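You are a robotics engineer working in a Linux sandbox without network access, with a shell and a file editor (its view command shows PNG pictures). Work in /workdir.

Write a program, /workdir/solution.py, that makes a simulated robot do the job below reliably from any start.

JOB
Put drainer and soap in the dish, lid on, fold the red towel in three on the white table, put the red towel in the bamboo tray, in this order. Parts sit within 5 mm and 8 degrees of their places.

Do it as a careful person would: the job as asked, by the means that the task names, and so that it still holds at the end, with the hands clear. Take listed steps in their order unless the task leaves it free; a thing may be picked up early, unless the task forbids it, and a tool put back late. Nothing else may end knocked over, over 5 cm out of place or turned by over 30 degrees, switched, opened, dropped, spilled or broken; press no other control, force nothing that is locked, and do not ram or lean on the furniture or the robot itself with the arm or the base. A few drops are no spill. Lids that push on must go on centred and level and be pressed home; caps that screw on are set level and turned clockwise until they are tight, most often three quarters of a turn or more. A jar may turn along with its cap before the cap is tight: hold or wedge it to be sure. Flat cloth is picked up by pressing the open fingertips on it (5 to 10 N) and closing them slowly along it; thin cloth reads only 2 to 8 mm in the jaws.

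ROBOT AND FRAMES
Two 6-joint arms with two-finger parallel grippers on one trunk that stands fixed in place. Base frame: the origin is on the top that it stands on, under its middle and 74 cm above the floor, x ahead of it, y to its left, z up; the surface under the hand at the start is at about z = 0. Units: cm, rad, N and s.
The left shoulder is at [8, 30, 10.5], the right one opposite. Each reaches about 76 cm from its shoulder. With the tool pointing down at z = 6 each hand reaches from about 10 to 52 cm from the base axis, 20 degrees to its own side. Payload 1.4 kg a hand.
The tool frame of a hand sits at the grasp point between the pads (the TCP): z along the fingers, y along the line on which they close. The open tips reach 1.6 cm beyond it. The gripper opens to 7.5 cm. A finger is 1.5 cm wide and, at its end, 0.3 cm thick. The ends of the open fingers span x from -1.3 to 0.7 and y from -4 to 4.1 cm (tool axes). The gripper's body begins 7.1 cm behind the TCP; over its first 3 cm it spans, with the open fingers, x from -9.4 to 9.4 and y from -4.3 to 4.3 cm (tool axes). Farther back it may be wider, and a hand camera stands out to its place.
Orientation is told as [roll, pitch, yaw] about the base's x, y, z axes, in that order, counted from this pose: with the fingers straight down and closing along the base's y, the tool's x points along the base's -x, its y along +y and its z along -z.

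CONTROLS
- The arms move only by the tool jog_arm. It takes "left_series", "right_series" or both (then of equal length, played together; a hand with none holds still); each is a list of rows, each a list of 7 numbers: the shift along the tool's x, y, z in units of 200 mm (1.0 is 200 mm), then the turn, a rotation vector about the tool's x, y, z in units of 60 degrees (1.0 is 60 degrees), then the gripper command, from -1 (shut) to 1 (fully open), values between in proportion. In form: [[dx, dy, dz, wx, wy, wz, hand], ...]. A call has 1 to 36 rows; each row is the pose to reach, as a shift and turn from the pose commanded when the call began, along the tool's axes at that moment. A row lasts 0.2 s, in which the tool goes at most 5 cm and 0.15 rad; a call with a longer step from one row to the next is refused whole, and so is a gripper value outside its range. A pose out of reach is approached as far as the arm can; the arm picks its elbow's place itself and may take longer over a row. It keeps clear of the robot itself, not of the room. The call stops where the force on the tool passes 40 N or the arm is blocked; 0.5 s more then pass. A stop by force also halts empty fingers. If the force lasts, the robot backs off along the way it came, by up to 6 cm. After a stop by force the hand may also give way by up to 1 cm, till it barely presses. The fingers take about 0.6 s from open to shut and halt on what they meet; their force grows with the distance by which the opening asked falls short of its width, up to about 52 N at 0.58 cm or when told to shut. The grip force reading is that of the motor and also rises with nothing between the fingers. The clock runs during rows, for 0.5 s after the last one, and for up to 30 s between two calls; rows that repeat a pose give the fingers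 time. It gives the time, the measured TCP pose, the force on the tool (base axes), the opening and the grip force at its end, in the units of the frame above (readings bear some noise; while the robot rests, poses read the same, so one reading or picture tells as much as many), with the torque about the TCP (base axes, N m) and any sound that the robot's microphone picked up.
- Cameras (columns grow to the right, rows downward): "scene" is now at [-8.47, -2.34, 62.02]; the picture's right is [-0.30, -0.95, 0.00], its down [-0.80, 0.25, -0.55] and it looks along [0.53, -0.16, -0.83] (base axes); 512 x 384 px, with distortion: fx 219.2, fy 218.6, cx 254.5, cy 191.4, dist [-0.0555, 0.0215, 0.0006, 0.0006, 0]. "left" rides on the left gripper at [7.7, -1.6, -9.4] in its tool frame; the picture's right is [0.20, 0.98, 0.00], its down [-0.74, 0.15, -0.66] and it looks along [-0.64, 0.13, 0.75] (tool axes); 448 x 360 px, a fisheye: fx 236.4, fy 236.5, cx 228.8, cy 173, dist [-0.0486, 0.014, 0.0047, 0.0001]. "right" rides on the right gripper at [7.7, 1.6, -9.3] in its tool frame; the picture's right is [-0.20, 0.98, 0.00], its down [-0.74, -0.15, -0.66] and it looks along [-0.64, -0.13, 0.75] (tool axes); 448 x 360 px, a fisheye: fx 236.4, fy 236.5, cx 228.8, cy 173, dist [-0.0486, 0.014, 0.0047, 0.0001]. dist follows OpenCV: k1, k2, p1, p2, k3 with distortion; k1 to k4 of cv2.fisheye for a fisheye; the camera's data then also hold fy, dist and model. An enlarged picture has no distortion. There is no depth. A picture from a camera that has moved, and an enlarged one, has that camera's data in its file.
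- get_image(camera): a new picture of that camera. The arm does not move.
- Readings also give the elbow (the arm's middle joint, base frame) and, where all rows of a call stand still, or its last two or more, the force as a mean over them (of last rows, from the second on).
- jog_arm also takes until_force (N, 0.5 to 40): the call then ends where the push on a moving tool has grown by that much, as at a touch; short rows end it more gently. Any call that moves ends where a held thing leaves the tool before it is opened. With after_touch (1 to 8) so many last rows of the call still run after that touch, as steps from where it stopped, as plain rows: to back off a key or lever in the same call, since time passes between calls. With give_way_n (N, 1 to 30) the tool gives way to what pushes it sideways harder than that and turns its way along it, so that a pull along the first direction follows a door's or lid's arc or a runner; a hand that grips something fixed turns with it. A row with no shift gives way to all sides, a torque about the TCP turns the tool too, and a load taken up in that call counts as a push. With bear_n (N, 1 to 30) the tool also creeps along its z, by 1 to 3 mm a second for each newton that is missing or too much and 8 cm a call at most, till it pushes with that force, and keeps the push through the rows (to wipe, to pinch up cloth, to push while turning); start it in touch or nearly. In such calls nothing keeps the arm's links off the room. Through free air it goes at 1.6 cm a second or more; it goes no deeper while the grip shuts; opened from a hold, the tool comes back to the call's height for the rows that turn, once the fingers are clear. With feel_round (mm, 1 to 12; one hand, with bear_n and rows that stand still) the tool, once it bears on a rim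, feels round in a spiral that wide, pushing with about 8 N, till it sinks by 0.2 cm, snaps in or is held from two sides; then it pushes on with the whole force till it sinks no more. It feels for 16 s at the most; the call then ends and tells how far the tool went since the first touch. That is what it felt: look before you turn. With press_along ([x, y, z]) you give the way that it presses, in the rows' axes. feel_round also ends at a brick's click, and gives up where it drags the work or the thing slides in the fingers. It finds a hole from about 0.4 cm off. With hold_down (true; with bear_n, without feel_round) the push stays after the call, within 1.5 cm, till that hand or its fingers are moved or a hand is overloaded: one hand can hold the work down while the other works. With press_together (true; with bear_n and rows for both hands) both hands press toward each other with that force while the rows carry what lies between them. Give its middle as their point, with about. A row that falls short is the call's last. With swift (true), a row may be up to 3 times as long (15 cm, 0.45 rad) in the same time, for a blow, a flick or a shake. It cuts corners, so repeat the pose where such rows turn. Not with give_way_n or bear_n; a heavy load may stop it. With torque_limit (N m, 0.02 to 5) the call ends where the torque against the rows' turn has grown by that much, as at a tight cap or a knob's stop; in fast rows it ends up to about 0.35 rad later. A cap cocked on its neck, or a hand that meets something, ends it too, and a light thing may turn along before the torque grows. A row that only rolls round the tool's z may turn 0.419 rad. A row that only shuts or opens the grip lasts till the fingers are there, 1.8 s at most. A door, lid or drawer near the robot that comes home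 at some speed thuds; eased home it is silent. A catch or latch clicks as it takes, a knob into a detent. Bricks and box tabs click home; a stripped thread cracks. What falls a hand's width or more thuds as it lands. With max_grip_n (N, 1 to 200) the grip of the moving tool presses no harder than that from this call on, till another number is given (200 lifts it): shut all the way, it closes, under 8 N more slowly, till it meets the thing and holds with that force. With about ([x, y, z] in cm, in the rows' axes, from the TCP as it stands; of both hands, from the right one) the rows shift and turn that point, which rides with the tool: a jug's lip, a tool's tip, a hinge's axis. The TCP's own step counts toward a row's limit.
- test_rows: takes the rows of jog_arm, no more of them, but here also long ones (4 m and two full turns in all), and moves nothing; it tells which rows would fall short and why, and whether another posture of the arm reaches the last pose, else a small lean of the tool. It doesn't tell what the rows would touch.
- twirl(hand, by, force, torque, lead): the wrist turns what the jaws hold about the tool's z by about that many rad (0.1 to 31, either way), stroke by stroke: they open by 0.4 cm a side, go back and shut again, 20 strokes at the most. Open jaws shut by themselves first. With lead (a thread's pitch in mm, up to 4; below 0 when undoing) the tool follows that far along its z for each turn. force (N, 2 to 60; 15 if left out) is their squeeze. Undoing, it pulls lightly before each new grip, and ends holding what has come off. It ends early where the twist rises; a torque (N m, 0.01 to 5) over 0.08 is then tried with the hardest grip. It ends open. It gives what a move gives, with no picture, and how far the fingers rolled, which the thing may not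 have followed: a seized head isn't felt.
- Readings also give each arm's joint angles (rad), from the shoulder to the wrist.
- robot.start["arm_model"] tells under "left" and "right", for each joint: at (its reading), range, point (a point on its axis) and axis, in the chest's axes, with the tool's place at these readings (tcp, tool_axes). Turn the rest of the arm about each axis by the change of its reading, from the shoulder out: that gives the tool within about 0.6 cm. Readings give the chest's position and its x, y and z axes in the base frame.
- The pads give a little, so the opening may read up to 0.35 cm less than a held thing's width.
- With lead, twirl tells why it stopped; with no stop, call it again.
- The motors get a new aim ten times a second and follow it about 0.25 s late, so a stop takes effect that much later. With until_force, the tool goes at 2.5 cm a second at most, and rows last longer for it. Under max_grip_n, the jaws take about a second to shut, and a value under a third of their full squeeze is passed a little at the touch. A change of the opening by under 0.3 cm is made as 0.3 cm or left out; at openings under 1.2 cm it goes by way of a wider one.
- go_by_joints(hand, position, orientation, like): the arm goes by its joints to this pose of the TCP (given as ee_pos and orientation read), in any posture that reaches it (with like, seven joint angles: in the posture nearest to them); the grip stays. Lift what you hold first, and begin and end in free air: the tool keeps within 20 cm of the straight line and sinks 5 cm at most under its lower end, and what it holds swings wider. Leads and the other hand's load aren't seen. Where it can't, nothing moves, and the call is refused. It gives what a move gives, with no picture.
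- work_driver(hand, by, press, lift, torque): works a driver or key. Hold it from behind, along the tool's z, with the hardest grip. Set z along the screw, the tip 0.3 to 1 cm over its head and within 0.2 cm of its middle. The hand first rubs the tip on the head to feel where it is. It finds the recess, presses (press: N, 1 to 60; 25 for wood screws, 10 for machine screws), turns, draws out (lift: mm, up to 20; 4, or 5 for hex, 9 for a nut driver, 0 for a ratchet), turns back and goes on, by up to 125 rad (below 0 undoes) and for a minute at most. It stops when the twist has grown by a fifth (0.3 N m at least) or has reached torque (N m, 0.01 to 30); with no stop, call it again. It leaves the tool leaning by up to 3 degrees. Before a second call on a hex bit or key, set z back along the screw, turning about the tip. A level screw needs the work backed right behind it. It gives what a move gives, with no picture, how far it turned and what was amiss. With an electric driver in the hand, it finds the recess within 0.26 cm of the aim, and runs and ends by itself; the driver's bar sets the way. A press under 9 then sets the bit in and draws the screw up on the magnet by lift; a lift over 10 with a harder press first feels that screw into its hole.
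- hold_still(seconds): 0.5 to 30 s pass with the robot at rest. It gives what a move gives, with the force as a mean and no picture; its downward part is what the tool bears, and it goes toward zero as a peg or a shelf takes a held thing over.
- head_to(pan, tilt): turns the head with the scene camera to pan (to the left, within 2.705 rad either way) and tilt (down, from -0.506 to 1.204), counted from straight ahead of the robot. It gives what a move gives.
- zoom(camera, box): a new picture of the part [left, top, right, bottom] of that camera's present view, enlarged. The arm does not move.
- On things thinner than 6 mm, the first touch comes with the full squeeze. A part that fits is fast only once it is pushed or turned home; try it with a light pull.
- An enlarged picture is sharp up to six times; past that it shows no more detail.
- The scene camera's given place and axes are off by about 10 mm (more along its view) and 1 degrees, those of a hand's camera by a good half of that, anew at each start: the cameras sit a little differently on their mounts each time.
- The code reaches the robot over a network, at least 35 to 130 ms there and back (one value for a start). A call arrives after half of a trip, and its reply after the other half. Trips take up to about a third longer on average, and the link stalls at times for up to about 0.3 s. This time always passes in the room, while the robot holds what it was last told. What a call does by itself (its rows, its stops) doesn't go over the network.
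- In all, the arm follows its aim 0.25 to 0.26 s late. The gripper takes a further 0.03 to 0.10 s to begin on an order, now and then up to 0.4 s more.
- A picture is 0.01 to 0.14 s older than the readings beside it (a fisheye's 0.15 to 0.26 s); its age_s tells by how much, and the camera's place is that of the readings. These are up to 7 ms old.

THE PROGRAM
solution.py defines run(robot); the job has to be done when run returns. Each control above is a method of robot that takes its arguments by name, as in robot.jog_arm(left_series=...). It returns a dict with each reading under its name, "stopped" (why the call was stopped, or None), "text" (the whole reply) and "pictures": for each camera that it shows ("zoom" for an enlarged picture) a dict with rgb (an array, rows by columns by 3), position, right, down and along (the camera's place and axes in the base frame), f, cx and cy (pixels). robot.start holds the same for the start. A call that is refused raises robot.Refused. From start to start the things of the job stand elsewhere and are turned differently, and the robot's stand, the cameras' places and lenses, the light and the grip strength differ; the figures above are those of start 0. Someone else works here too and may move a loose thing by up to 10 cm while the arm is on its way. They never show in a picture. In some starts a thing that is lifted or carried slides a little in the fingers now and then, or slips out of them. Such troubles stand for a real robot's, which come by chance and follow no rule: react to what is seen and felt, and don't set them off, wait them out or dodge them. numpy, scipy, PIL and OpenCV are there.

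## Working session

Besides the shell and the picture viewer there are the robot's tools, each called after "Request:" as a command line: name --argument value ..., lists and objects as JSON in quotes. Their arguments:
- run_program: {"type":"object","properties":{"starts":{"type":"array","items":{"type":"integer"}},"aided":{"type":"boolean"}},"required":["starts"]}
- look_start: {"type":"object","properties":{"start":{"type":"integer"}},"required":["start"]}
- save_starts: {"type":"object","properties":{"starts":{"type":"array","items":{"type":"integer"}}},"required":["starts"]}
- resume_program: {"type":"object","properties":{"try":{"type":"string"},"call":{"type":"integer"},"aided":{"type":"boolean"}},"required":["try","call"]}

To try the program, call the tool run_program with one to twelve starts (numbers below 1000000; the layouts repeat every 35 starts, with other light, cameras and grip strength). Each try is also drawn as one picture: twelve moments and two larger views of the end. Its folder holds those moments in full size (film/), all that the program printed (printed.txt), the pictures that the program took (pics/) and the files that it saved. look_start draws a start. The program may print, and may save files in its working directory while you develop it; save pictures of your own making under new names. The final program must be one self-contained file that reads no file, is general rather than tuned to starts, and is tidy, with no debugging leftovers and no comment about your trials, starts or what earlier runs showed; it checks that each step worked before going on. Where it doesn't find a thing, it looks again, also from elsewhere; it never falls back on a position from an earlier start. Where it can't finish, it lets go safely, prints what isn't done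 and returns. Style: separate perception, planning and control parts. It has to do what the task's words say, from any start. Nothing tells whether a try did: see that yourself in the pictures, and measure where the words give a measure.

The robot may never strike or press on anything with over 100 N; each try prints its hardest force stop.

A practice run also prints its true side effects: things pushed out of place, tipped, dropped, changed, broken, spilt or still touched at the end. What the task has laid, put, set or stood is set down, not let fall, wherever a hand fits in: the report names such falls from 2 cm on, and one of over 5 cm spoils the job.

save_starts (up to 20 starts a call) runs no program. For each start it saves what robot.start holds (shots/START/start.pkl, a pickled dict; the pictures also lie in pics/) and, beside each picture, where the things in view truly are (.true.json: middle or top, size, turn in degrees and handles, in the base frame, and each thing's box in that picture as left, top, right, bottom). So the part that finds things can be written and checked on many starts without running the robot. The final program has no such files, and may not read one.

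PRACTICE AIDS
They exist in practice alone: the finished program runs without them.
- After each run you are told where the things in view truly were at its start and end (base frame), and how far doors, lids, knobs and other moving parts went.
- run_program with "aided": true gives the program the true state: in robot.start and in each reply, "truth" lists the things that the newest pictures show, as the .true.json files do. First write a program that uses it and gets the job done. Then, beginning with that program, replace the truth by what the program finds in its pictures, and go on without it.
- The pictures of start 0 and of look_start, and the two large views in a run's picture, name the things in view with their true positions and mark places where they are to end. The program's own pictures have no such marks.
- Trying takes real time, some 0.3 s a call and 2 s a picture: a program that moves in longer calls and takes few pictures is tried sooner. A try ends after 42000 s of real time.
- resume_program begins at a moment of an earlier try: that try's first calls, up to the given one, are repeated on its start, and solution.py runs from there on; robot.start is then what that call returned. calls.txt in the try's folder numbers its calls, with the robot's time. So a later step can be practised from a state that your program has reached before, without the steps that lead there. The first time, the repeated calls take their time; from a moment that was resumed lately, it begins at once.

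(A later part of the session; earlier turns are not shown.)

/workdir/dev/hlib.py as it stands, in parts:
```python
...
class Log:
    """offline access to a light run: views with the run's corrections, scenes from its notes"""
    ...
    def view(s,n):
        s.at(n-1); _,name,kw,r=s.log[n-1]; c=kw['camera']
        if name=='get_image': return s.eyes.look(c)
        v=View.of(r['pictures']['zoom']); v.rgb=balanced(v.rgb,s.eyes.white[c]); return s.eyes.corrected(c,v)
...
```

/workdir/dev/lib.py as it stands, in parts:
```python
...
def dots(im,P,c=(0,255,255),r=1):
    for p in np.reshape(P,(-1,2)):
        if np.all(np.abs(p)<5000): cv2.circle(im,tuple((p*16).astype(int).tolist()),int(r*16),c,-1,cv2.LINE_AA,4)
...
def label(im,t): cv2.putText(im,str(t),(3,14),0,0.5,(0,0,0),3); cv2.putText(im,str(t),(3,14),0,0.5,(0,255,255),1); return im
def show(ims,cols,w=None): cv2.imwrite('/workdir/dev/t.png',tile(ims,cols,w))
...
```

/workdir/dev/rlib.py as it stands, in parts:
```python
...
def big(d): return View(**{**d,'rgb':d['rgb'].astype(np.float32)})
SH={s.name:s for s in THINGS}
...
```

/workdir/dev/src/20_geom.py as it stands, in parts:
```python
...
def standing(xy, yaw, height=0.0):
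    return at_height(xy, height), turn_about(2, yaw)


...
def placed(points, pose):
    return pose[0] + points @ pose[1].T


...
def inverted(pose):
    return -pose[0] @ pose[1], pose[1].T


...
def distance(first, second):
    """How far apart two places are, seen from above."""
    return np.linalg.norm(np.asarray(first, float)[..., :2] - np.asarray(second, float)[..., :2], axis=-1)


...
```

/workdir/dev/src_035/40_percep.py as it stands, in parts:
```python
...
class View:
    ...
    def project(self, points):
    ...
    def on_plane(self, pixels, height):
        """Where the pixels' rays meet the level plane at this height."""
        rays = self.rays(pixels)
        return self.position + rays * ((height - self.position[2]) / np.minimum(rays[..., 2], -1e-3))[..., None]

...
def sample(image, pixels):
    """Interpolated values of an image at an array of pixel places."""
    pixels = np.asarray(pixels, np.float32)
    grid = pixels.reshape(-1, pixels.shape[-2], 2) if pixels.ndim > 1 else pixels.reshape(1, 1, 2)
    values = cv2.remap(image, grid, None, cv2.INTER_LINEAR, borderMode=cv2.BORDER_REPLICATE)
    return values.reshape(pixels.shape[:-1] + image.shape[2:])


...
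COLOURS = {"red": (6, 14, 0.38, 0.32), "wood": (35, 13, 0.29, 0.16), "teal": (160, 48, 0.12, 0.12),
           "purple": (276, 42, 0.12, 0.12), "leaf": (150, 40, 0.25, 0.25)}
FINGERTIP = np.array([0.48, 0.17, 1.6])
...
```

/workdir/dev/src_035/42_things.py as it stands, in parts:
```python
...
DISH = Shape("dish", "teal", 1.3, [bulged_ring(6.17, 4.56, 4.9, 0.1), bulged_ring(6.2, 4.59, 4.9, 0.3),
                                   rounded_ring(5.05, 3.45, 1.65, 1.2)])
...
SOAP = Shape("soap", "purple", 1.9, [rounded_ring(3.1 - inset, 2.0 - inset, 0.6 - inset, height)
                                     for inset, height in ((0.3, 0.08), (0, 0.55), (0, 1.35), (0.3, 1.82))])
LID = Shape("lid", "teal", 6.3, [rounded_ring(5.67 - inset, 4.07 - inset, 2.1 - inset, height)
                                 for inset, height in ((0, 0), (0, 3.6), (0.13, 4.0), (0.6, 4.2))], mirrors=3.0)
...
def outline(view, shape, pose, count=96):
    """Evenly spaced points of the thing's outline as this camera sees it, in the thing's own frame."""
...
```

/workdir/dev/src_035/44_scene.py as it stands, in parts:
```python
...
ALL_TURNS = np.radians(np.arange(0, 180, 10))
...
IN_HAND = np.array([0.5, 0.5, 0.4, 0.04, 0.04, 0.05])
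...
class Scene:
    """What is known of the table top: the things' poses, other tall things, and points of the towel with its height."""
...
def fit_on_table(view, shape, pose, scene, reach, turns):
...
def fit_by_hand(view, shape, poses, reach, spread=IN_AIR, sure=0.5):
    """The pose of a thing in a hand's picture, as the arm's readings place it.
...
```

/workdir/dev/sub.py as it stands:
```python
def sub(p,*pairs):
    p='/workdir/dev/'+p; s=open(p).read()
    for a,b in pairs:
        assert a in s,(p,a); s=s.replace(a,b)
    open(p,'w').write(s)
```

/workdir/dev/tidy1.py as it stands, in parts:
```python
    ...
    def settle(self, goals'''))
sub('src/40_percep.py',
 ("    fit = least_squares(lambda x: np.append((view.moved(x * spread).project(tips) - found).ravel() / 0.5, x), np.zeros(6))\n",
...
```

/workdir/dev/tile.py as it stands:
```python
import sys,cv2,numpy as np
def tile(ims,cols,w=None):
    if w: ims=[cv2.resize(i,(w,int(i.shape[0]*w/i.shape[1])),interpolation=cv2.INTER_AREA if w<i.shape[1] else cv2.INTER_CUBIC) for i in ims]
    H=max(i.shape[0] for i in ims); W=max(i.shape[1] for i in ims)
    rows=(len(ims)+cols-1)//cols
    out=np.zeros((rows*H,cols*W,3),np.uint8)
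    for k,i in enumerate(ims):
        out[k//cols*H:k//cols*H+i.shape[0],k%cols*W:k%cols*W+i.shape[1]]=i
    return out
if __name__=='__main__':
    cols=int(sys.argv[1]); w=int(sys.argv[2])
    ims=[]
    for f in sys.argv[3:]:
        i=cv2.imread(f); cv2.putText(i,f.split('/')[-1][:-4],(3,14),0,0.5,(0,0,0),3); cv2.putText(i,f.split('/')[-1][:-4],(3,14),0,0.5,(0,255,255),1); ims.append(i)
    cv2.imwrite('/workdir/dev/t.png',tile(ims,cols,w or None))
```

```bash
cd /workdir/dev && cat t57.py t58.py t59.py hlib.py; cat mk.sh; ls /tmp/fits; ls ../runs | tail -15
```

```text
exec(open('/workdir/dev/hlib.py').read())
L=Log('036_start551'); sc=Scene(L.table); sc.poses={TRAY:standing((70.5,52),np.radians(40)),LID:standing((27.1,7.1),np.radians(-35)),DISH:standing((27.1,7.1),np.radians(-35))}
t=L.towel(129); ob=rigid_things(sc)
for right,left in t.open_edges():
    edge=site_between(left.tip,right.tip); print(left.tip,right.tip,edge)
    corners = replace(left, inward=edge[2] - 0.75 * np.pi), replace(right, inward=edge[2] + 0.75 * np.pi)
    o=[ranked_pinches(h,c,SIDE[h],AT_EDGE,ob) for h,c in zip(HANDS,corners)]; print([len(x) for x in o],[x[0].cost for x in o if x])
    p=best_pair(*o)
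    if p:
        hold=Hold(grips_of(p),FOLD_HALF,HANGING,LANDING); S=fold_sites(sc,hold.grips,at_site(edge,-22,0)); print(S[RANKS])
        print([bool(list(first_workable(sc,p,edge[2],hold,[s],FOLD))) for s in S[RANKS]])
t=L.towel(208); m,a,_,w=t.box(); stack=np.array([*m,a+np.pi/2,w-.5]); print(stack)
S,C=stow_costs(sc,stack[None,:3],0.0); print(np.sort(C[0])[:5],S[np.argsort(C[0])[:3]])
for h in HANDS:
  for half in (-11.5,-13):
    spot=at_site(stack,stack[3]/2-AT_STACK.depth,SIDE[h]*half); print(h,spot,distance(spot,arm_base(h)),pinch_costs(h,spot,stack[2],AT_STACK,rigid_things(sc,(TRAY,)))[1].min(),pinch_costs(h,spot,stack[2],AT_STACK,rigid_things(sc,(TRAY,LID,DISH)))[1].min())
import os; os.environ['SRC']='src_035'
exec(open('/workdir/dev/rlib.py').read())
from multiprocessing import Pool
os.makedirs('/tmp/fits',exist_ok=True)
def job(d):
    rec,k=record(d,200); pickle.dump(rec,open(f'/tmp/fits/{d}.pkl','wb')); return d[:3]+d[-3:],len(rec),k
if __name__=='__main__':
    with Pool(6) as p: print(p.map(job,[os.path.basename(d) for d in sorted(glob.glob('/workdir/runs/03[456]_start*'))]))
exec(open('/workdir/dev/rlib.py').read())
ims=[]
for a in sys.argv[2:]:
    d,shape,ns=a.split(':')
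    for r in pickle.load(open(f'/tmp/fits/{d}.pkl','rb')):
        if r['shape']==shape and str(r['n']) in ns.split(','):
            v=big(r['view']); poses={SH[k]:p for k,p in r['poses'].items()}; s=SH[shape]
            ims.append(label(draw_fit(v,s,r.get('out',poses[s]),confusing(v,s,poses)),d[-3:]+' %d'%r['n']))
show(ims,int(sys.argv[1]),420)
exec(open('/workdir/dev/lib.py').read())
class Log:
    """offline access to a light run: views with the run's corrections, scenes from its notes"""
    def __init__(s,d):
        s.st,s.log=runlog(d); s.out=open(f'/workdir/runs/{d}/out.txt').read().split('\n'); s.k=0
        class R:
            start=s.st
            class Refused(Exception): pass
            def __getattr__(r,name):
                def g(**kw): s.k+=1; return s.log[s.k-1][3]
                return g
        s.arms=Arms(R()); s.eyes=Eyes(s.arms); s.at(2); s.eyes.calibrate_scene(); s.table=find_table(s.eyes.look('scene'))
    def at(s,n):
        s.k=n; s.arms.reading=next(e[3] for e in s.log[n-1::-1] if 'left_ee_pos' in e[3])
        for h in HANDS: s.arms.opening[h]=OPEN if s.arms.width(h)>7.3 else 0
    def view(s,n):
        s.at(n-1); _,name,kw,r=s.log[n-1]; c=kw['camera']
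        if name=='get_image': return s.eyes.look(c)
        v=View.of(r['pictures']['zoom']); v.rgb=balanced(v.rgb,s.eyes.white[c]); return s.eyes.corrected(c,v)
    def towel(s,n):
        v=s.view(n); return Towel(v,v.on_plane(np.array(v.rgb.shape[1::-1])/2,0))
#!/bin/bash
cd /workdir; cat dev/src/*.py dev/spy.py $(for x in "$@"; do echo dev/exp/$x.py; done) > solution.py && python3 -m py_compile solution.py
034_start525.pkl
034_start526.pkl
034_start527.pkl
034_start528.pkl
034_start529.pkl
034_start530.pkl
034_start531.pkl
034_start532.pkl
034_start533.pkl
034_start534.pkl
034_start535.pkl
034_start536.pkl
035_start537.pkl
035_start538.pkl
035_start539.pkl
035_start540.pkl
035_start541.pkl
035_start542.pkl
035_start543.pkl
035_start544.pkl
035_start545.pkl
035_start546.pkl
035_start547.pkl
035_start548.pkl
036_start540.pkl
036_start549.pkl
036_start550.pkl
036_start551.pkl
036_start552.pkl
036_start553.pkl
036_start554.pkl
036_start555.pkl
036_start556.pkl
036_start557.pkl
036_start558.pkl
036_start559.pkl
035_start546
035_start547
035_start548
036_start540
036_start549
036_start550
036_start551
036_start552
036_start553
036_start554
036_start555
036_start556
036_start557
036_start558
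036_start559
```

```bash
cd /workdir/dev && cp -r src src_036; cat rlib.py lib.py | cut -c1-220; cat exp/light.py | cut -c1-200; ls ../shots | wc -l; nproc; df -h /tmp /workdir | cat
```

```text
"""open-loop replay of a light run up to a call, recording fit_by_hand / find_thing inputs"""
exec(open('/workdir/dev/lib.py').read())
def keep_towel(*a): pass
keep_hands=keep_scene=keep_towel
class End(Exception): pass
class Replay:
    class Refused(Exception): pass
    def __init__(s,d,upto): s.start,s.log=runlog(d); s.k=0; s.upto=upto
    def __getattr__(s,name):
        def g(**kw):
            if s.k>=min(s.upto,len(s.log)) or s.log[s.k][1]!=name: raise End()
            s.k+=1; return s.log[s.k-1][3]
        return g
def small(v): return dict(vars(v),rgb=v.rgb.astype(np.float16))
def big(d): return View(**{**d,'rgb':d['rgb'].astype(np.float32)})
SH={s.name:s for s in THINGS}
def record(d,upto=10000):
    global fit_by_hand
    R=Replay(d,upto); rec=[]; orig=fit_by_hand
    def f(view,shape,poses,reach,spread=IN_AIR,sure=0.5):
        rec.append(dict(d=d,n=R.k,view=small(view),shape=shape.name,poses={s.name:p for s,p in poses.items()},reach=reach,spread=spread,sure=sure))
        rec[-1]['out']=orig(view,shape,poses,reach,spread,sure); return rec[-1]['out']
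    fit_by_hand=f
    try:
        J=Job(R); J.place.begin(); J.assemble_dish()
    except (End,Failed): pass
    fit_by_hand=orig; return rec,R.k
def draw_fit(view,shape,pose,hidden,reach=0.25):
    im=np.ascontiguousarray((np.clip(view.rgb,0,1)**0.6*255).astype(np.uint8)[...,::-1]); hid=view.hidden|hidden; im[hid]=im[hid]*0.7+np.array([60,0,0]); im=cv2.resize(im,None,fx=3,fy=3,interpolation=cv2.INTER_CUBIC)
    pts=outline(view,shape,pose); px=view.project(placed(pts,pose))
    o,e,f,u=edges_near(view.rgb,material_map(view,shape),hid.astype(np.float32),px,max(reach*scale_at(view,pose[0]),2.5)); u|=pts[:,2]<shape.mirrors
    dots(im,px*3+1,(0,0,255),1.5); dots(im,e[f&~u]*3+1,(0,255,0),2); dots(im,px[~f&~u]*3+1,(0,255,255),2)
    c=np.clip(px.mean(0)*3,270,np.array(im.shape[1::-1])-270).astype(int); return np.ascontiguousarray(im[c[1]-270:c[1]+270,c[0]-270:c[0]+270])
import glob,pickle,json,sys,os
sys.path.insert(0,'/workdir/dev')
for _f in sorted(glob.glob('/workdir/dev/'+os.environ.get('SRC','src')+'/*.py')): exec(compile(open(_f).read(),_f,'exec'))
from tile import tile
np.set_printoptions(precision=2,suppress=True,linewidth=170)
def note(*a): pass
def shot(n):
    s=pickle.load(open(f'/workdir/shots/{n}/start.pkl','rb')); s['truth']=json.load(open(f'/workdir/shots/{n}/pics/000_scene.true.json'))['things']; return s
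def rpose(r,h): return np.array(r[h+'_ee_pos']),Rotation.from_euler('xyz',r[h+'_orientation']).as_matrix()@DOWN
def bgr(v): return np.ascontiguousarray(v.rgb[...,::-1])
def dots(im,P,c=(0,255,255),r=1):
    for p in np.reshape(P,(-1,2)):
        if np.all(np.abs(p)<5000): cv2.circle(im,tuple((p*16).astype(int).tolist()),int(r*16),c,-1,cv2.LINE_AA,4)
def poly(im,P,c=(0,255,255),closed=True): cv2.polylines(im,[(np.clip(P,-3000,3000)*16).astype(np.int32)],closed,c,1,cv2.LINE_AA,4)
def label(im,t): cv2.putText(im,str(t),(3,14),0,0.5,(0,0,0),3); cv2.putText(im,str(t),(3,14),0,0.5,(0,255,255),1); return im
def show(ims,cols,w=None): cv2.imwrite('/workdir/dev/t.png',tile(ims,cols,w))
def runlog(d):
    st,log=pickle.load(open(f'/workdir/runs/{d}/log.pkl','rb'))
    for e in log:
        for p in e[-1].get('pictures',{}).values():
            if p['rgb'].ndim<3: p['rgb']=cv2.imdecode(p['rgb'],1)
    return st,log
def u8(v): return np.ascontiguousarray((np.clip(v.rgb,0,1)*255).astype(np.uint8)[...,::-1])
def find(T,key): return next((t for t in T if key in t['name'] and 'inside' not in t['name']),None)
def keep_fit(*a): pass
def truth_error(s): return None

def keep_hands(*a): pass
def keep_scene(*a): pass
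def keep_fit(*a): pass
class suppress:
    def __init__(s, k): s.k = k
    def __enter__(s): pass
    def __exit__(s, t, e, tb):
        if t and issubclass(t, s.k): note('failed', e); return True
run = guarded(run)
40
2
Filesystem      Size  Used Avail Use% Mounted on
/dev/vda        252G   13G   69G  16% /
/dev/vda        252G   13G   69G  16% /
```

```bash
cd /workdir/runs; grep -n "found\|failed\|plan \|seat error" 036_start558/out.txt | cut -c1-130 | head -70; echo; grep -n "found\|failed\|plan \|fit " 036_start549/out.txt | cut -c1-130 | head -12; cat 03[456]_start*/out.txt | grep found | awk '{for(i=1;i<=NF;i++) if($i=="found") print $(i+1), int($(i+2)*20)/20}' | sort | uniq -c
```

```text
2:8 4s/19 found tray 1.00 [21.58,58.91,-0.0]
3:11 4s/21 found dish 0.60 [55.46,-7.54,-0.0]
4:12 4s/22 found lid 1.00 [21.3,-14.1,0.0]
5:13 4s/23 found soap 0.99 [34.06,-0.07,0.0]
6:14 4s/24 found drainer 0.96 [49.04,6.4,-0.0]
7:14 4s/24 plan drainer right 0.60 5.20 True
33:38 28s/78 found dish 0.72 [55.45,-7.52,-0.0]
34:39 28s/79 found lid 1.00 [21.3,-14.1,0.0]
35:43 28s/82 found dish 0.72 [55.46,-7.52,-0.0]
36:44 28s/83 found soap 1.00 [34.06,-0.07,0.0]
37:45 28s/84 found drainer 0.76 [55.25,-7.38,0.6]
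38:47 28s/86 found drainer 0.74 [55.23,-7.39,0.6]
39:47 28s/86 seat error drainer [-0.22,0.12,0.0] [-0.14,-0.01,-0.01] None
40:47 28s/86 plan soap right 0.52 4.00 True
62:69 50s/132 found dish 0.78 [55.46,-7.52,-0.0]
63:70 50s/133 found lid 1.00 [21.3,-14.1,0.0]
64:74 50s/136 found dish 0.78 [55.46,-7.53,-0.0]
65:75 50s/136 found soap 1.00 [54.93,-7.57,1.9]
66:76 50s/137 found drainer 0.80 [55.31,-7.4,0.6]
67:76 50s/137 seat error soap [-0.53,-0.04,-0.01] [-0.16,-0.15,-0.01] None
68:76 50s/137 plan lid right 0.60 2.00 True
76:87 63s/160 failed the lid is not where it should be
78:98 73s/179 found dish 0.73 [55.45,-7.52,-0.0]
79:99 73s/180 found lid 1.00 [20.21,-13.94,0.0]
80:104 74s/185 found dish 0.73 [55.46,-7.52,-0.0]
81:105 74s/185 found soap 1.00 [54.93,-7.58,1.9]
82:106 74s/186 found drainer 0.80 [55.29,-7.42,0.6]
83:106 74s/186 seat error lid [-35.25,-6.41,0.74] None None
84:106 74s/186 plan lid right 0.60 2.00 True
93:118 89s/211 failed carrying the lid was cut short
94:126 94s/222 found dish 0.79 [26.58,-14.11,-0.0]
95:129 94s/224 found lid 0.82 [51.85,-7.19,0.0]
96:134 96s/229 found dish 0.52 [26.68,-13.72,-0.0]
97:136 96s/230 found soap 0.50 None
98:141 96s/234 found drainer 0.50 None
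99:146 101s/243 found soap 0.50 None
100:151 101s/247 found drainer 0.50 None
101:156 108s/260 found soap 0.50 None
102:161 108s/264 found drainer 0.50 None
103:167 116s/281 found soap 0.50 None
104:169 116s/283 found drainer 0.50 None
105:174 119s/291 found soap 0.50 None
106:178 119s/294 found drainer 0.50 None
107:183 127s/307 found soap 0.50 None
108:184 127s/308 found drainer 0.50 None
109:188 132s/317 found soap 0.95 [57.08,-6.87,0.0]
110:190 132s/319 found drainer 0.50 None
111:198 136s/329 found drainer 0.50 None
112:206 141s/341 found drainer 0.50 None
113:214 147s/353 found drainer 0.50 None
114:220 155s/366 found drainer 0.50 None
115:227 158s/373 found drainer 0.50 None
116:232 165s/386 found drainer 0.50 None
117:237 170s/396 found drainer 0.68 [56.96,-7.15,-0.0]
118:237 170s/396 seat error lid [25.17,6.52,-0.68] None None
119:237 170s/398 failed no hand can move the drainer
120:243 175s/409 found dish 0.52 [26.69,-13.72,-0.0]
121:246 175s/412 found lid 0.82 [51.86,-7.19,0.0]
122:250 175s/415 found dish 0.50 None
123:252 175s/417 found soap 0.50 None
124:255 175s/419 found drainer 0.50 None
125:260 181s/428 found dish 0.50 None
126:262 181s/430 found soap 0.50 None
127:267 181s/434 found drainer 0.50 None
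128:273 188s/448 found dish 0.56 [26.01,-13.5,0.0]
129:275 188s/450 found soap 0.50 None
130:280 188s/454 found drainer 0.50 None
131:286 197s/469 found soap 0.50 None
132:288 197s/471 found drainer 0.50 None
133:293 200s/478 found soap 0.50 None

2:8 4s/13 found tray 1.00 [44.74,19.22,-0.0]
3:9 4s/14 found dish 0.93 [38.9,-50.76,-0.0]
4:10 4s/15 found lid 0.76 [10.2,-49.18,0.0]
5:11 4s/16 found soap 1.00 [51.4,-26.93,-0.0]
6:12 4s/17 found drainer 0.72 [19.65,-24.27,-0.0]
7:12 4s/17 plan drainer right 0.00 5.20 True
8:14 11s/23 fit drainer 1.00 0.86 [0.27,0.57,-0.03] [-0.94,-0.86,3.73]
9:16 12s/25 fit drainer 1.00 0.84 [0.05,0.08,-0.13] [-0.11,-0.4,0.15]
13:20 15s/43 fit drainer 0.98 0.47 [0.03,-0.02,0.22] [-0.03,0.03,0.05]
15:22 26s/76 fit drainer 0.92 0.69 [-0.01,-0.03,-0.04] [0.46,0.18,0.18]
16:22 26s/76 fit dish 0.91 0.60 [-0.23,-0.58,0.05] [-0.3,0.09,2.94]
19:24 28s/78 fit drainer 0.92 0.69 [0.02,-0.07,-0.06] [0.14,-0.42,-0.04]
     40 dish 0.5
      7 dish 0.55
     10 dish 0.6
      5 dish 0.7
      6 dish 0.75
      1 dish 0.8
     18 dish 0.85
     68 dish 0.9
     76 dish 0.95
    146 dish 1
    276 drainer 0.5
      2 drainer 0.55
      3 drainer 0.6
      4 drainer 0.65
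     11 drainer 0.7
      5 drainer 0.75
     11 drainer 0.8
     25 drainer 0.85
     99 drainer 0.9
     54 drainer 0.95
     16 drainer 1
      5 lid 0.5
     20 lid 0.75
     47 lid 0.8
      4 lid 0.85
     38 lid 0.9
     83 lid 0.95
    302 lid 1
    126 soap 0.5
      2 soap 0.7
      1 soap 0.85
      9 soap 0.9
     59 soap 0.95
    101 soap 1
      2 tray 0.85
     12 tray 0.9
     84 tray 0.95
    244 tray 1
```

```bash
cd /workdir/dev && cat > t60.py <<'E'
exec(open('/workdir/dev/rlib.py').read())
from multiprocessing import Pool
def job(f):
    out=[]
    for r in pickle.load(open(f,'rb')):
        v=big(r['view']); poses={SH[k]:p for k,p in r['poses'].items()}; s=SH[r['shape']]
        kind=next(k for k in ('IN_AIR','ASKEW','FIRST_SIGHT','NEXT_SIGHT','REVISITED','IN_HAND') if np.allclose(globals()[k],r['spread']))
        N=[]
        globals()['note']=lambda *a:N.append(a)
        try: p=fit_by_hand(v,s,poses,r['reach'],r['spread'],r['sure'])
        except Failed: p=None
        n=[a for a in N if a[0]=='fit'][-1]
        out.append(dict(d=r['d'],n=r['n'],shape=s.name,kind=kind,reach=r['reach'],agrees=n[2],vis=n[3],prior=poses[s],pose=p,old=r.get('out'),bright=np.percentile(v.rgb.mean(-1),85)))
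    return out
if __name__=='__main__':
    with Pool(2) as p: R=sum(p.map(job,sorted(glob.glob('/tmp/fits/*.pkl'))),[])
    pickle.dump(R,open(sys.argv[1],'wb'))
E
time python3 t60.py /tmp/base.pkl; cat > t61.py <<'E'
import pickle,sys,numpy as np,collections
np.set_printoptions(precision=2,suppress=True,linewidth=170)
R=pickle.load(open(sys.argv[1],'rb'))
G=collections.defaultdict(list)
for r in R: G[r['shape'],r['kind'],r['reach']>0].append(r)
for k,v in sorted(G.items()): print(k,len(v),'agree',np.percentile([r['agrees'] for r in v],[0,3,10,25,50]),'vis',np.percentile([r['vis'] for r in v],[0,10,50]),'fail',sum(r['pose'] is None for r in v))
B=collections.defaultdict(list)
for r in R: B[r['d'][2]+r['d'][-3:]].append(r['bright'])
print({k:(round(float(min(v)),2),round(float(max(v)),2)) for k,v in B.items()})
for r in R:
    if r['shape']=='soap' and r['kind']=='IN_HAND' and r['agrees']<0.8: print(r['d'],r['n'],'%.2f %.2f %.2f'%(r['agrees'],r['vis'],r['bright']),r['pose'] and r['pose'][0]-r['prior'][0])
E
python3 t61.py /tmp/base.pkl
```

```text
('dish', 'FIRST_SIGHT', True) 64 agree [0.59 0.9  0.96 0.98 1.  ] vis [0.48 0.56 0.65] fail 0
('dish', 'IN_AIR', True) 35 agree [0.82 0.91 0.92 0.97 1.  ] vis [0.64 0.73 0.92] fail 0
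('dish', 'NEXT_SIGHT', False) 224 agree [0.71 0.79 0.9  0.97 1.  ] vis [0.44 0.61 0.71] fail 0
('dish', 'REVISITED', False) 193 agree [0.   0.   0.95 1.   1.  ] vis [0.   0.17 0.36] fail 0
('drainer', 'ASKEW', True) 1 agree [0.98 0.98 0.98 0.98 0.98] vis [0.86 0.86 0.86] fail 0
('drainer', 'IN_AIR', False) 34 agree [0.   0.87 0.95 0.98 0.99] vis [0.71 0.87 1.  ] fail 1
('drainer', 'IN_AIR', True) 34 agree [0.89 0.92 0.95 0.98 0.99] vis [0.86 0.95 1.  ] fail 0
('drainer', 'IN_HAND', False) 180 agree [0.59 0.77 0.89 0.92 0.94] vis [0.31 0.47 0.67] fail 0
('lid', 'ASKEW', False) 1 agree [1. 1. 1. 1. 1.] vis [0.33 0.33 0.33] fail 0
('lid', 'ASKEW', True) 1 agree [1. 1. 1. 1. 1.] vis [0.47 0.47 0.47] fail 0
('lid', 'IN_AIR', False) 34 agree [0.18 0.39 0.5  0.97 1.  ] vis [0.4  0.44 0.53] fail 1
('lid', 'IN_AIR', True) 35 agree [0.4  0.52 0.6  0.98 1.  ] vis [0.38 0.51 0.61] fail 1
('lid', 'IN_HAND', False) 161 agree [0.88 0.98 1.   1.   1.  ] vis [0.28 0.34 0.46] fail 0
('soap', 'ASKEW', False) 1 agree [1. 1. 1. 1. 1.] vis [0.53 0.53 0.53] fail 0
('soap', 'ASKEW', True) 1 agree [1. 1. 1. 1. 1.] vis [0.54 0.54 0.54] fail 0
('soap', 'IN_AIR', False) 37 agree [0.   0.07 0.97 1.   1.  ] vis [0.57 0.99 1.  ] fail 2
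('soap', 'IN_AIR', True) 38 agree [0.14 0.49 0.98 1.   1.  ] vis [0.53 1.   1.  ] fail 2
('soap', 'IN_HAND', False) 235 agree [0.78 0.95 0.98 1.   1.  ] vis [0.12 0.26 0.39] fail 0
{'4525': (0.66, 0.83), '4526': (0.64, 0.81), '4527': (0.66, 0.83), '4528': (0.59, 0.78), '4529': (0.7, 0.93), '4531': (0.61, 0.85), '4532': (0.72, 0.89), '4533': (0.64, 0.9), '4534': (0.57, 0.74), '4536': (0.62, 0.81), '5537': (0.73, 0.93), '5538': (0.55, 0.84), '5539': (0.61, 0.77), '5540': (0.64, 0.8), '5541': (0.72, 0.81), '5542': (0.69, 0.81), '5544': (0.68, 0.87), '5545': (0.73, 0.88), '5546': (0.63, 0.81), '5547': (0.76, 0.93), '5548': (0.67, 0.91), '6540': (0.53, 0.76), '6549': (0.67, 0.93), '6550': (0.59, 0.9), '6551': (0.59, 0.77), '6552': (0.6, 0.81), '6553': (0.81, 1.0), '6554': (0.53, 0.79), '6556': (0.66, 0.84), '6557': (0.75, 0.96), '6559': (0.62, 0.83)}
035_start540 53 0.78 0.62 0.72 [ 0.22 -0.22 -0.01]
036_start540 101 0.78 0.33 0.60 [-0.24 -0.49 -0.07]
real	0m21.740s
user	0m38.047s
sys	0m4.246s
```

```bash
cd /workdir/dev && grep -n "fit soap\|relative\|SITS\|failed\|plan " ../runs/036_start540/out.txt | cut -c1-130 | sed -n 6,50p; cat > t62.py <<'E'
import pickle,sys,numpy as np
np.set_printoptions(precision=2,suppress=True,linewidth=170)
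R=pickle.load(open(sys.argv[1],'rb'))
import collections
G=collections.defaultdict(list)
for r in R:
    if r['shape']=='soap' and r['kind']=='IN_HAND' and r['pose']: G[r['d']].append(np.linalg.norm(r['pose'][0]-r['prior'][0]))
for k,v in G.items():
    if max(v[1:-1],default=0)>0.2: print(k,np.array(v))
E
python3 t62.py /tmp/base.pkl
```

```text
34:38 42s/104 SITS drainer [-0.03,0.04,0.63] 1.38 true None
42:48 45s/117 plan soap right 0.00 4.00 True
43:50 52s/125 fit soap 0.43 1.00 [-2.26,3.05,0.5] [0.93,0.45,-3.07]
44:50 52s/125 failed the soap is not where it should be
52:61 57s/140 plan soap left 0.00 4.00 True
53:63 62s/146 fit soap 1.00 1.00 [-0.22,0.45,-0.1] [-1.43,-2.16,5.2]
54:65 64s/149 fit soap 1.00 1.00 [0.16,0.09,0.12] [2.5,2.07,-0.3]
58:69 68s/158 fit soap 1.00 0.61 [-0.02,0.01,0.29] [-0.07,0.73,-0.02]
60:71 72s/169 fit soap 0.94 0.18 [0.02,-0.02,-0.02] [0.44,-0.19,-0.28]
62:71 72s/169 relative [-0.75,-1.19,3.49] -4.82 true None
64:73 74s/174 fit soap 1.00 0.15 [0.02,0.03,0.05] [0.43,-0.36,0.03]
66:73 74s/174 relative [-0.09,0.26,3.28] -0.65 true None
68:75 75s/178 fit soap 1.00 0.12 [0.04,-0.04,-0.03] [0.17,-0.1,-0.01]
70:75 75s/178 relative [0.04,-0.02,2.76] 0.27 true None
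72:77 76s/183 fit soap 0.81 0.32 [-0.27,-0.48,-0.19] [2.73,-0.4,-0.18]
74:77 76s/183 relative [-0.48,-0.21,1.8] 0.14 true None
76:79 78s/189 fit soap 1.00 0.15 [0.06,0.02,-0.0] [0.3,-0.3,-0.08]
78:79 78s/189 relative [0.49,0.3,3.39] 0.26 true None
80:81 79s/193 fit soap 1.00 0.12 [0.05,-0.04,-0.02] [0.24,-0.12,-0.34]
82:81 79s/193 relative [0.25,-0.02,3.87] 0.27 true None
84:83 81s/198 fit soap 1.00 0.16 [0.03,-0.04,-0.02] [0.24,-0.09,-0.18]
86:83 81s/198 relative [0.04,-0.04,2.6] -0.01 true None
88:85 82s/202 fit soap 0.87 0.40 [-0.25,-0.62,-0.43] [3.43,-1.03,0.69]
90:85 82s/202 relative [-0.55,-0.21,1.49] 0.71 true None
92:87 84s/208 fit soap 1.00 0.15 [0.03,-0.02,0.02] [0.2,-0.01,-0.32]
94:87 84s/208 relative [0.54,0.32,3.6] -0.73 true None
96:89 85s/212 fit soap 1.00 0.15 [0.08,-0.02,0.03] [0.24,0.12,-0.3]
98:89 85s/212 relative [0.15,-0.07,3.89] 0.48 true None
100:91 86s/215 fit soap 0.90 0.10 [0.0,-0.1,-0.07] [0.39,-0.18,-0.08]
102:91 86s/215 relative [-0.03,0.12,2.49] -0.34 true None
104:93 88s/220 fit soap 0.92 0.38 [-0.23,-0.63,-0.45] [3.43,-0.89,0.7]
106:93 88s/220 relative [-0.67,-0.16,1.5] 0.39 true None
108:95 90s/226 fit soap 1.00 0.12 [-0.06,-0.06,-0.01] [0.16,-0.01,-0.14]
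110:95 90s/226 relative [0.69,0.19,3.69] -0.43 true None
112:97 91s/231 fit soap 1.00 0.12 [0.04,-0.16,-0.11] [0.74,-0.52,-0.79]
114:97 91s/231 relative [0.15,0.13,3.85] -0.30 true None
116:99 93s/235 fit soap 1.00 0.14 [0.01,0.02,-0.06] [0.17,-0.12,0.02]
118:99 93s/235 relative [-0.21,-0.18,2.68] -0.23 true None
120:101 94s/239 fit soap 0.78 0.33 [-0.26,-0.48,-0.09] [1.99,-0.47,0.25]
122:101 94s/239 relative [-0.69,-0.17,1.9] 0.42 true None
123:102 95s/243 failed the soap cannot be lined up
131:116 106s/278 plan soap right 0.00 4.00 True
132:118 111s/285 fit soap 1.00 0.84 [-1.11,2.47,0.35] [3.44,-3.63,-3.3]
133:120 112s/288 fit soap 1.00 1.00 [-0.19,0.13,-0.0] [1.99,-0.37,-0.26]
137:124 117s/296 fit soap 1.00 0.61 [-0.1,-0.08,0.03] [-0.65,0.77,-0.39]
034_start527 [0.32 0.11 0.22 0.07 0.09 0.35]
034_start531 [0.44 0.12 0.09 0.12 0.18 0.19 0.15 0.08 0.1  0.18 0.17 0.25 0.14 0.07 0.27 0.11 0.07 0.25 0.13 0.13 0.11 0.11]
034_start534 [0.17 0.19 0.25 0.26 0.26 0.39]
035_start537 [0.26 0.24 0.18 0.24 0.24 0.25 0.12]
035_start539 [0.28 0.09 0.14 0.11 0.12 0.2  0.05]
035_start540 [0.31 0.34 0.07 0.05 0.07 0.06 0.49]
035_start542 [0.21 0.06 0.1  0.1  0.12 0.68 0.28 0.41 0.03 0.16 0.06 0.07 0.   0.17]
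036_start540 [0.3  0.06 0.   0.   0.72 0.   0.   0.   0.83 0.   0.09 0.   0.8  0.   0.   0.   0.55 0.13 0.04 0.1  0.12 0.08 0.56]
036_start559 [0.1  0.21 0.19 0.16 0.09 0.32]
```

```bash
cd /workdir/dev && cat > t63.py <<'E'
exec(open('/workdir/dev/rlib.py').read())
ims=[]
for d,ns in (('036_start540',(75,77)),('035_start542',None),('034_start531',None),('036_start551',None),('036_start554',None),('035_start538',None),('036_start553',None),('034_start534',None)):
    R=[r for r in pickle.load(open(f'/tmp/fits/{d}.pkl','rb')) if r['shape']=='soap' and np.allclose(r['spread'],IN_HAND)]
    R=[r for r in R if r['n'] in ns] if ns else R[3:4]
    for r in R:
        v=big(r['view']); p=r['poses']['soap']; c=placed(v.position,inverted(p)); ax=int(abs(c[1])>abs(c[0])); s=np.sign(c[ax])
        hsv=cv2.cvtColor(cv2.GaussianBlur(v.rgb,(0,0),1.5),cv2.COLOR_RGB2HSV)
        def at(u,z):
            q=np.array([0,0,z],float); q[ax]=s*u; return sample(hsv,v.project(placed(q,p)))
        h=SOAP.half[ax]
        print(d,r['n'],'far',at(-h+1,1.85),'mid',at(0,1.85),'near',at(h-1,1.85),'front',at(h,0.95),'below',at(h,-0.8))
        im=np.ascontiguousarray((np.clip(v.rgb,0,1)**0.6*255).astype(np.uint8)[...,::-1]); im=cv2.resize(im,None,fx=2,fy=2); px=v.project(placed(outline(v,SOAP,p,40),p)); dots(im,px*2,(0,0,255),1.2)
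        c=np.clip(px.mean(0)*2,170,np.array(im.shape[1::-1])-170).astype(int); ims.append(label(np.ascontiguousarray(im[c[1]-170:c[1]+170,c[0]-170:c[0]+170]),d[-3:]+' %d'%r['n']))
show(ims,5,280)
E
python3 t63.py
```

```text
036_start540 75 far [303.32   0.51   0.05] mid [337.78   0.5    0.05] near [276.27   0.34   0.41] front [331.73   0.44   0.15] below [29.88  0.84  0.14]
036_start540 77 far [304.14   0.47   0.05] mid [338.73   0.61   0.05] near [276.14   0.33   0.41] front [337.57   0.46   0.13] below [30.57  0.78  0.17]
035_start542 56 far [281.41   0.36   0.29] mid [284.01   0.34   0.31] near [276.11   0.33   0.61] front [278.95   0.29   0.6 ] below [32.25  0.65  0.37]
034_start531 57 far [252.12   0.11   0.87] mid [251.77   0.15   0.83] near [254.17   0.15   0.83] front [309.45   0.29   0.37] below [28.29  0.72  0.31]
036_start551 67 far [274.49   0.38   0.3 ] mid [276.21   0.37   0.34] near [272.84   0.35   0.48] front [279.98   0.32   0.48] below [33.17  0.6   0.4 ]
036_start554 54 far [290.76   0.43   0.11] mid [279.37   0.34   0.43] near [272.24   0.35   0.55] front [288.82   0.31   0.37] below [33.43  0.6   0.47]
035_start538 53 far [285.87   0.31   0.43] mid [275.43   0.29   0.69] near [269.64   0.26   0.8 ] front [285.12   0.27   0.6 ] below [35.05  0.59  0.59]
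036_start553 70 far [275.41   0.35   0.46] mid [274.18   0.35   0.54] near [273.18   0.29   0.82] front [285.81   0.28   0.55] below [32.63  0.64  0.37]
034_start534 56 far [273.85   0.37   0.31] mid [271.46   0.33   0.49] near [271.16   0.33   0.65] front [248.15   0.26   0.51] below [10.86  0.28  0.52]
```

View /workdir/dev/t.png

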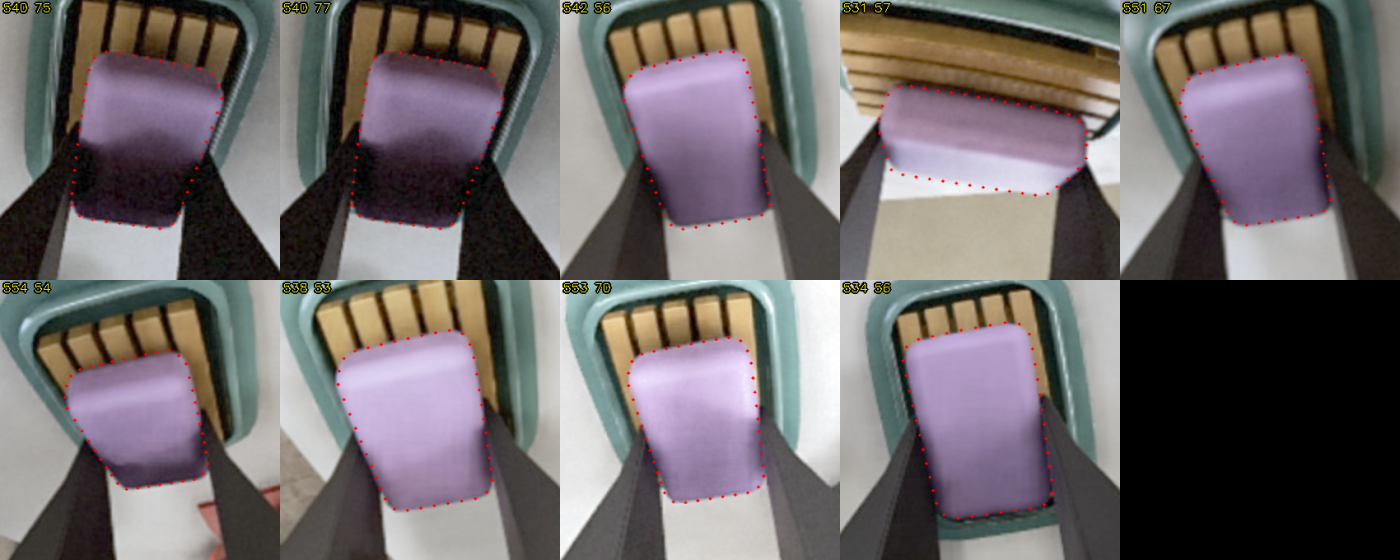

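```bash
cd /workdir/dev && python3 - <<'E'
from sub import sub
sub('src/40_percep.py',('"purple": (276, 42, 0.12, 0.12)','"purple": (290, 56, 0.12, 0.12)'))
E
python3 t60.py /tmp/a.pkl; python3 t61.py /tmp/a.pkl | grep -v "^{" | grep soap; python3 t62.py /tmp/a.pkl
cat > t64.py <<'E'
exec(open('/workdir/dev/hlib.py').read())
import re
from multiprocessing import Pool
def job(d):
    L=Log(d); first={}
    for l in L.out:
        m=re.match(r'(\d+) \S+ found (dish|lid) (\S+) \[(.*)\]',l)
        if m and m[2] not in first: first[m[2]]=(int(m[1]),np.array(eval(m[4])))
    out=[]
    for k,(n,xy) in first.items():
        vs=[L.view(j) for j in range(8,n+1) if L.log[j-1][1]=='zoom']
        v=min(vs,key=lambda v:distance(v.on_plane(np.array(v.rgb.shape[1::-1])/2,0),xy))
        out+=[fit_on_table(v,s,standing(xy,0),Scene(L.table),3.75,ALL_TURNS)[1] for s in (DISH,LID)]
    return d[2]+d[-3:],np.array(out)
if __name__=='__main__':
    with Pool(2) as p:
        for r in p.map(job,[os.path.basename(d) for d in sorted(glob.glob('/workdir/runs/03[456]_start*'))]): print(*r)
E
echo "on dish: D L | on lid: D L"; python3 t64.py | paste - - -
```

```text
('soap', 'ASKEW', False) 1 agree [1. 1. 1. 1. 1.] vis [0.52 0.52 0.52] fail 0
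('soap', 'ASKEW', True) 1 agree [1. 1. 1. 1. 1.] vis [0.54 0.54 0.54] fail 0
('soap', 'IN_AIR', False) 37 agree [0.   0.07 0.97 1.   1.  ] vis [0.57 1.   1.  ] fail 2
('soap', 'IN_AIR', True) 38 agree [0.14 0.48 0.98 1.   1.  ] vis [0.53 1.   1.  ] fail 2
('soap', 'IN_HAND', False) 235 agree [0.78 0.98 1.   1.   1.  ] vis [0.1  0.24 0.38] fail 0
034_start527 [0.32 0.15 0.23 0.1  0.13 0.4 ]
034_start531 [0.46 0.1  0.15 0.13 0.1  0.2  0.1  0.07 0.08 0.12 0.19 0.25 0.2  0.07 0.03 0.1  0.07 0.25 0.11 0.12 0.12 0.08]
034_start534 [0.17 0.11 0.18 0.23 0.23 0.39]
035_start537 [0.32 0.26 0.17 0.26 0.26 0.24 0.11]
035_start539 [0.31 0.07 0.15 0.09 0.12 0.22 0.08]
035_start540 [0.31 0.34 0.08 0.06 0.1  0.08 0.5 ]
035_start542 [0.22 0.06 0.08 0.1  0.09 0.69 0.26 0.41 0.03 0.1  0.04 0.07 0.   0.23]
036_start559 [0.11 0.2  0.18 0.06 0.13 0.29]
on dish: D L | on lid: D L
4525 [0.88 0.65 0.5  1.  ]	4526 [1.   0.65 0.73 1.  ]	4527 [1.   0.83 0.61 1.  ]
4528 [1.   0.78 0.46 1.  ]	4529 [1.   0.84 0.59 1.  ]	4530 [0.99 0.68 0.29 0.4 ]
4531 [1.   0.89 0.65 1.  ]	4532 [0.99 0.87 0.46 1.  ]	4533 [0.94 0.89 0.43 0.98]
4534 [1.   0.83 0.47 1.  ]	4535 [0.8  0.86 0.58 1.  ]	4536 [0.96 0.89 0.56 1.  ]
5537 [0.98 0.8  0.51 1.  ]	5538 [1.   0.87 0.69 1.  ]	5539 [1.   0.85 0.56 1.  ]
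5540 [1.   0.89 0.55 1.  ]	5541 [0.89 0.55 0.49 1.  ]	5542 [1.   0.82 0.41 1.  ]
5543 [1.   0.85 0.72 1.  ]	5544 [0.99 0.86 0.63 0.94]	5545 [1.   0.87 0.48 1.  ]
5546 [1.   0.87 0.45 1.  ]	5547 [0.94 0.78 0.6  1.  ]	5548 [0.99 0.89 0.64 1.  ]
6540 [1.   0.91 0.57 1.  ]	6549 [0.89 0.71 0.74 1.  ]	6550 [0.88 0.53 0.44 1.  ]
6551 [1.   0.83 0.51 1.  ]	6552 [0.99 0.84 0.62 1.  ]	6553 [1.   0.89 0.7  1.  ]
6554 [1.   0.74 0.45 1.  ]	6555 [0.78 0.75 0.59 1.  ]	6556 [1.   0.88 0.7  1.  ]
6557 [0.99 0.85 0.47 1.  ]	6558 [0.62 0.82 0.43 1.  ]	6559 [1.   0.86 0.37 1.  ]
```

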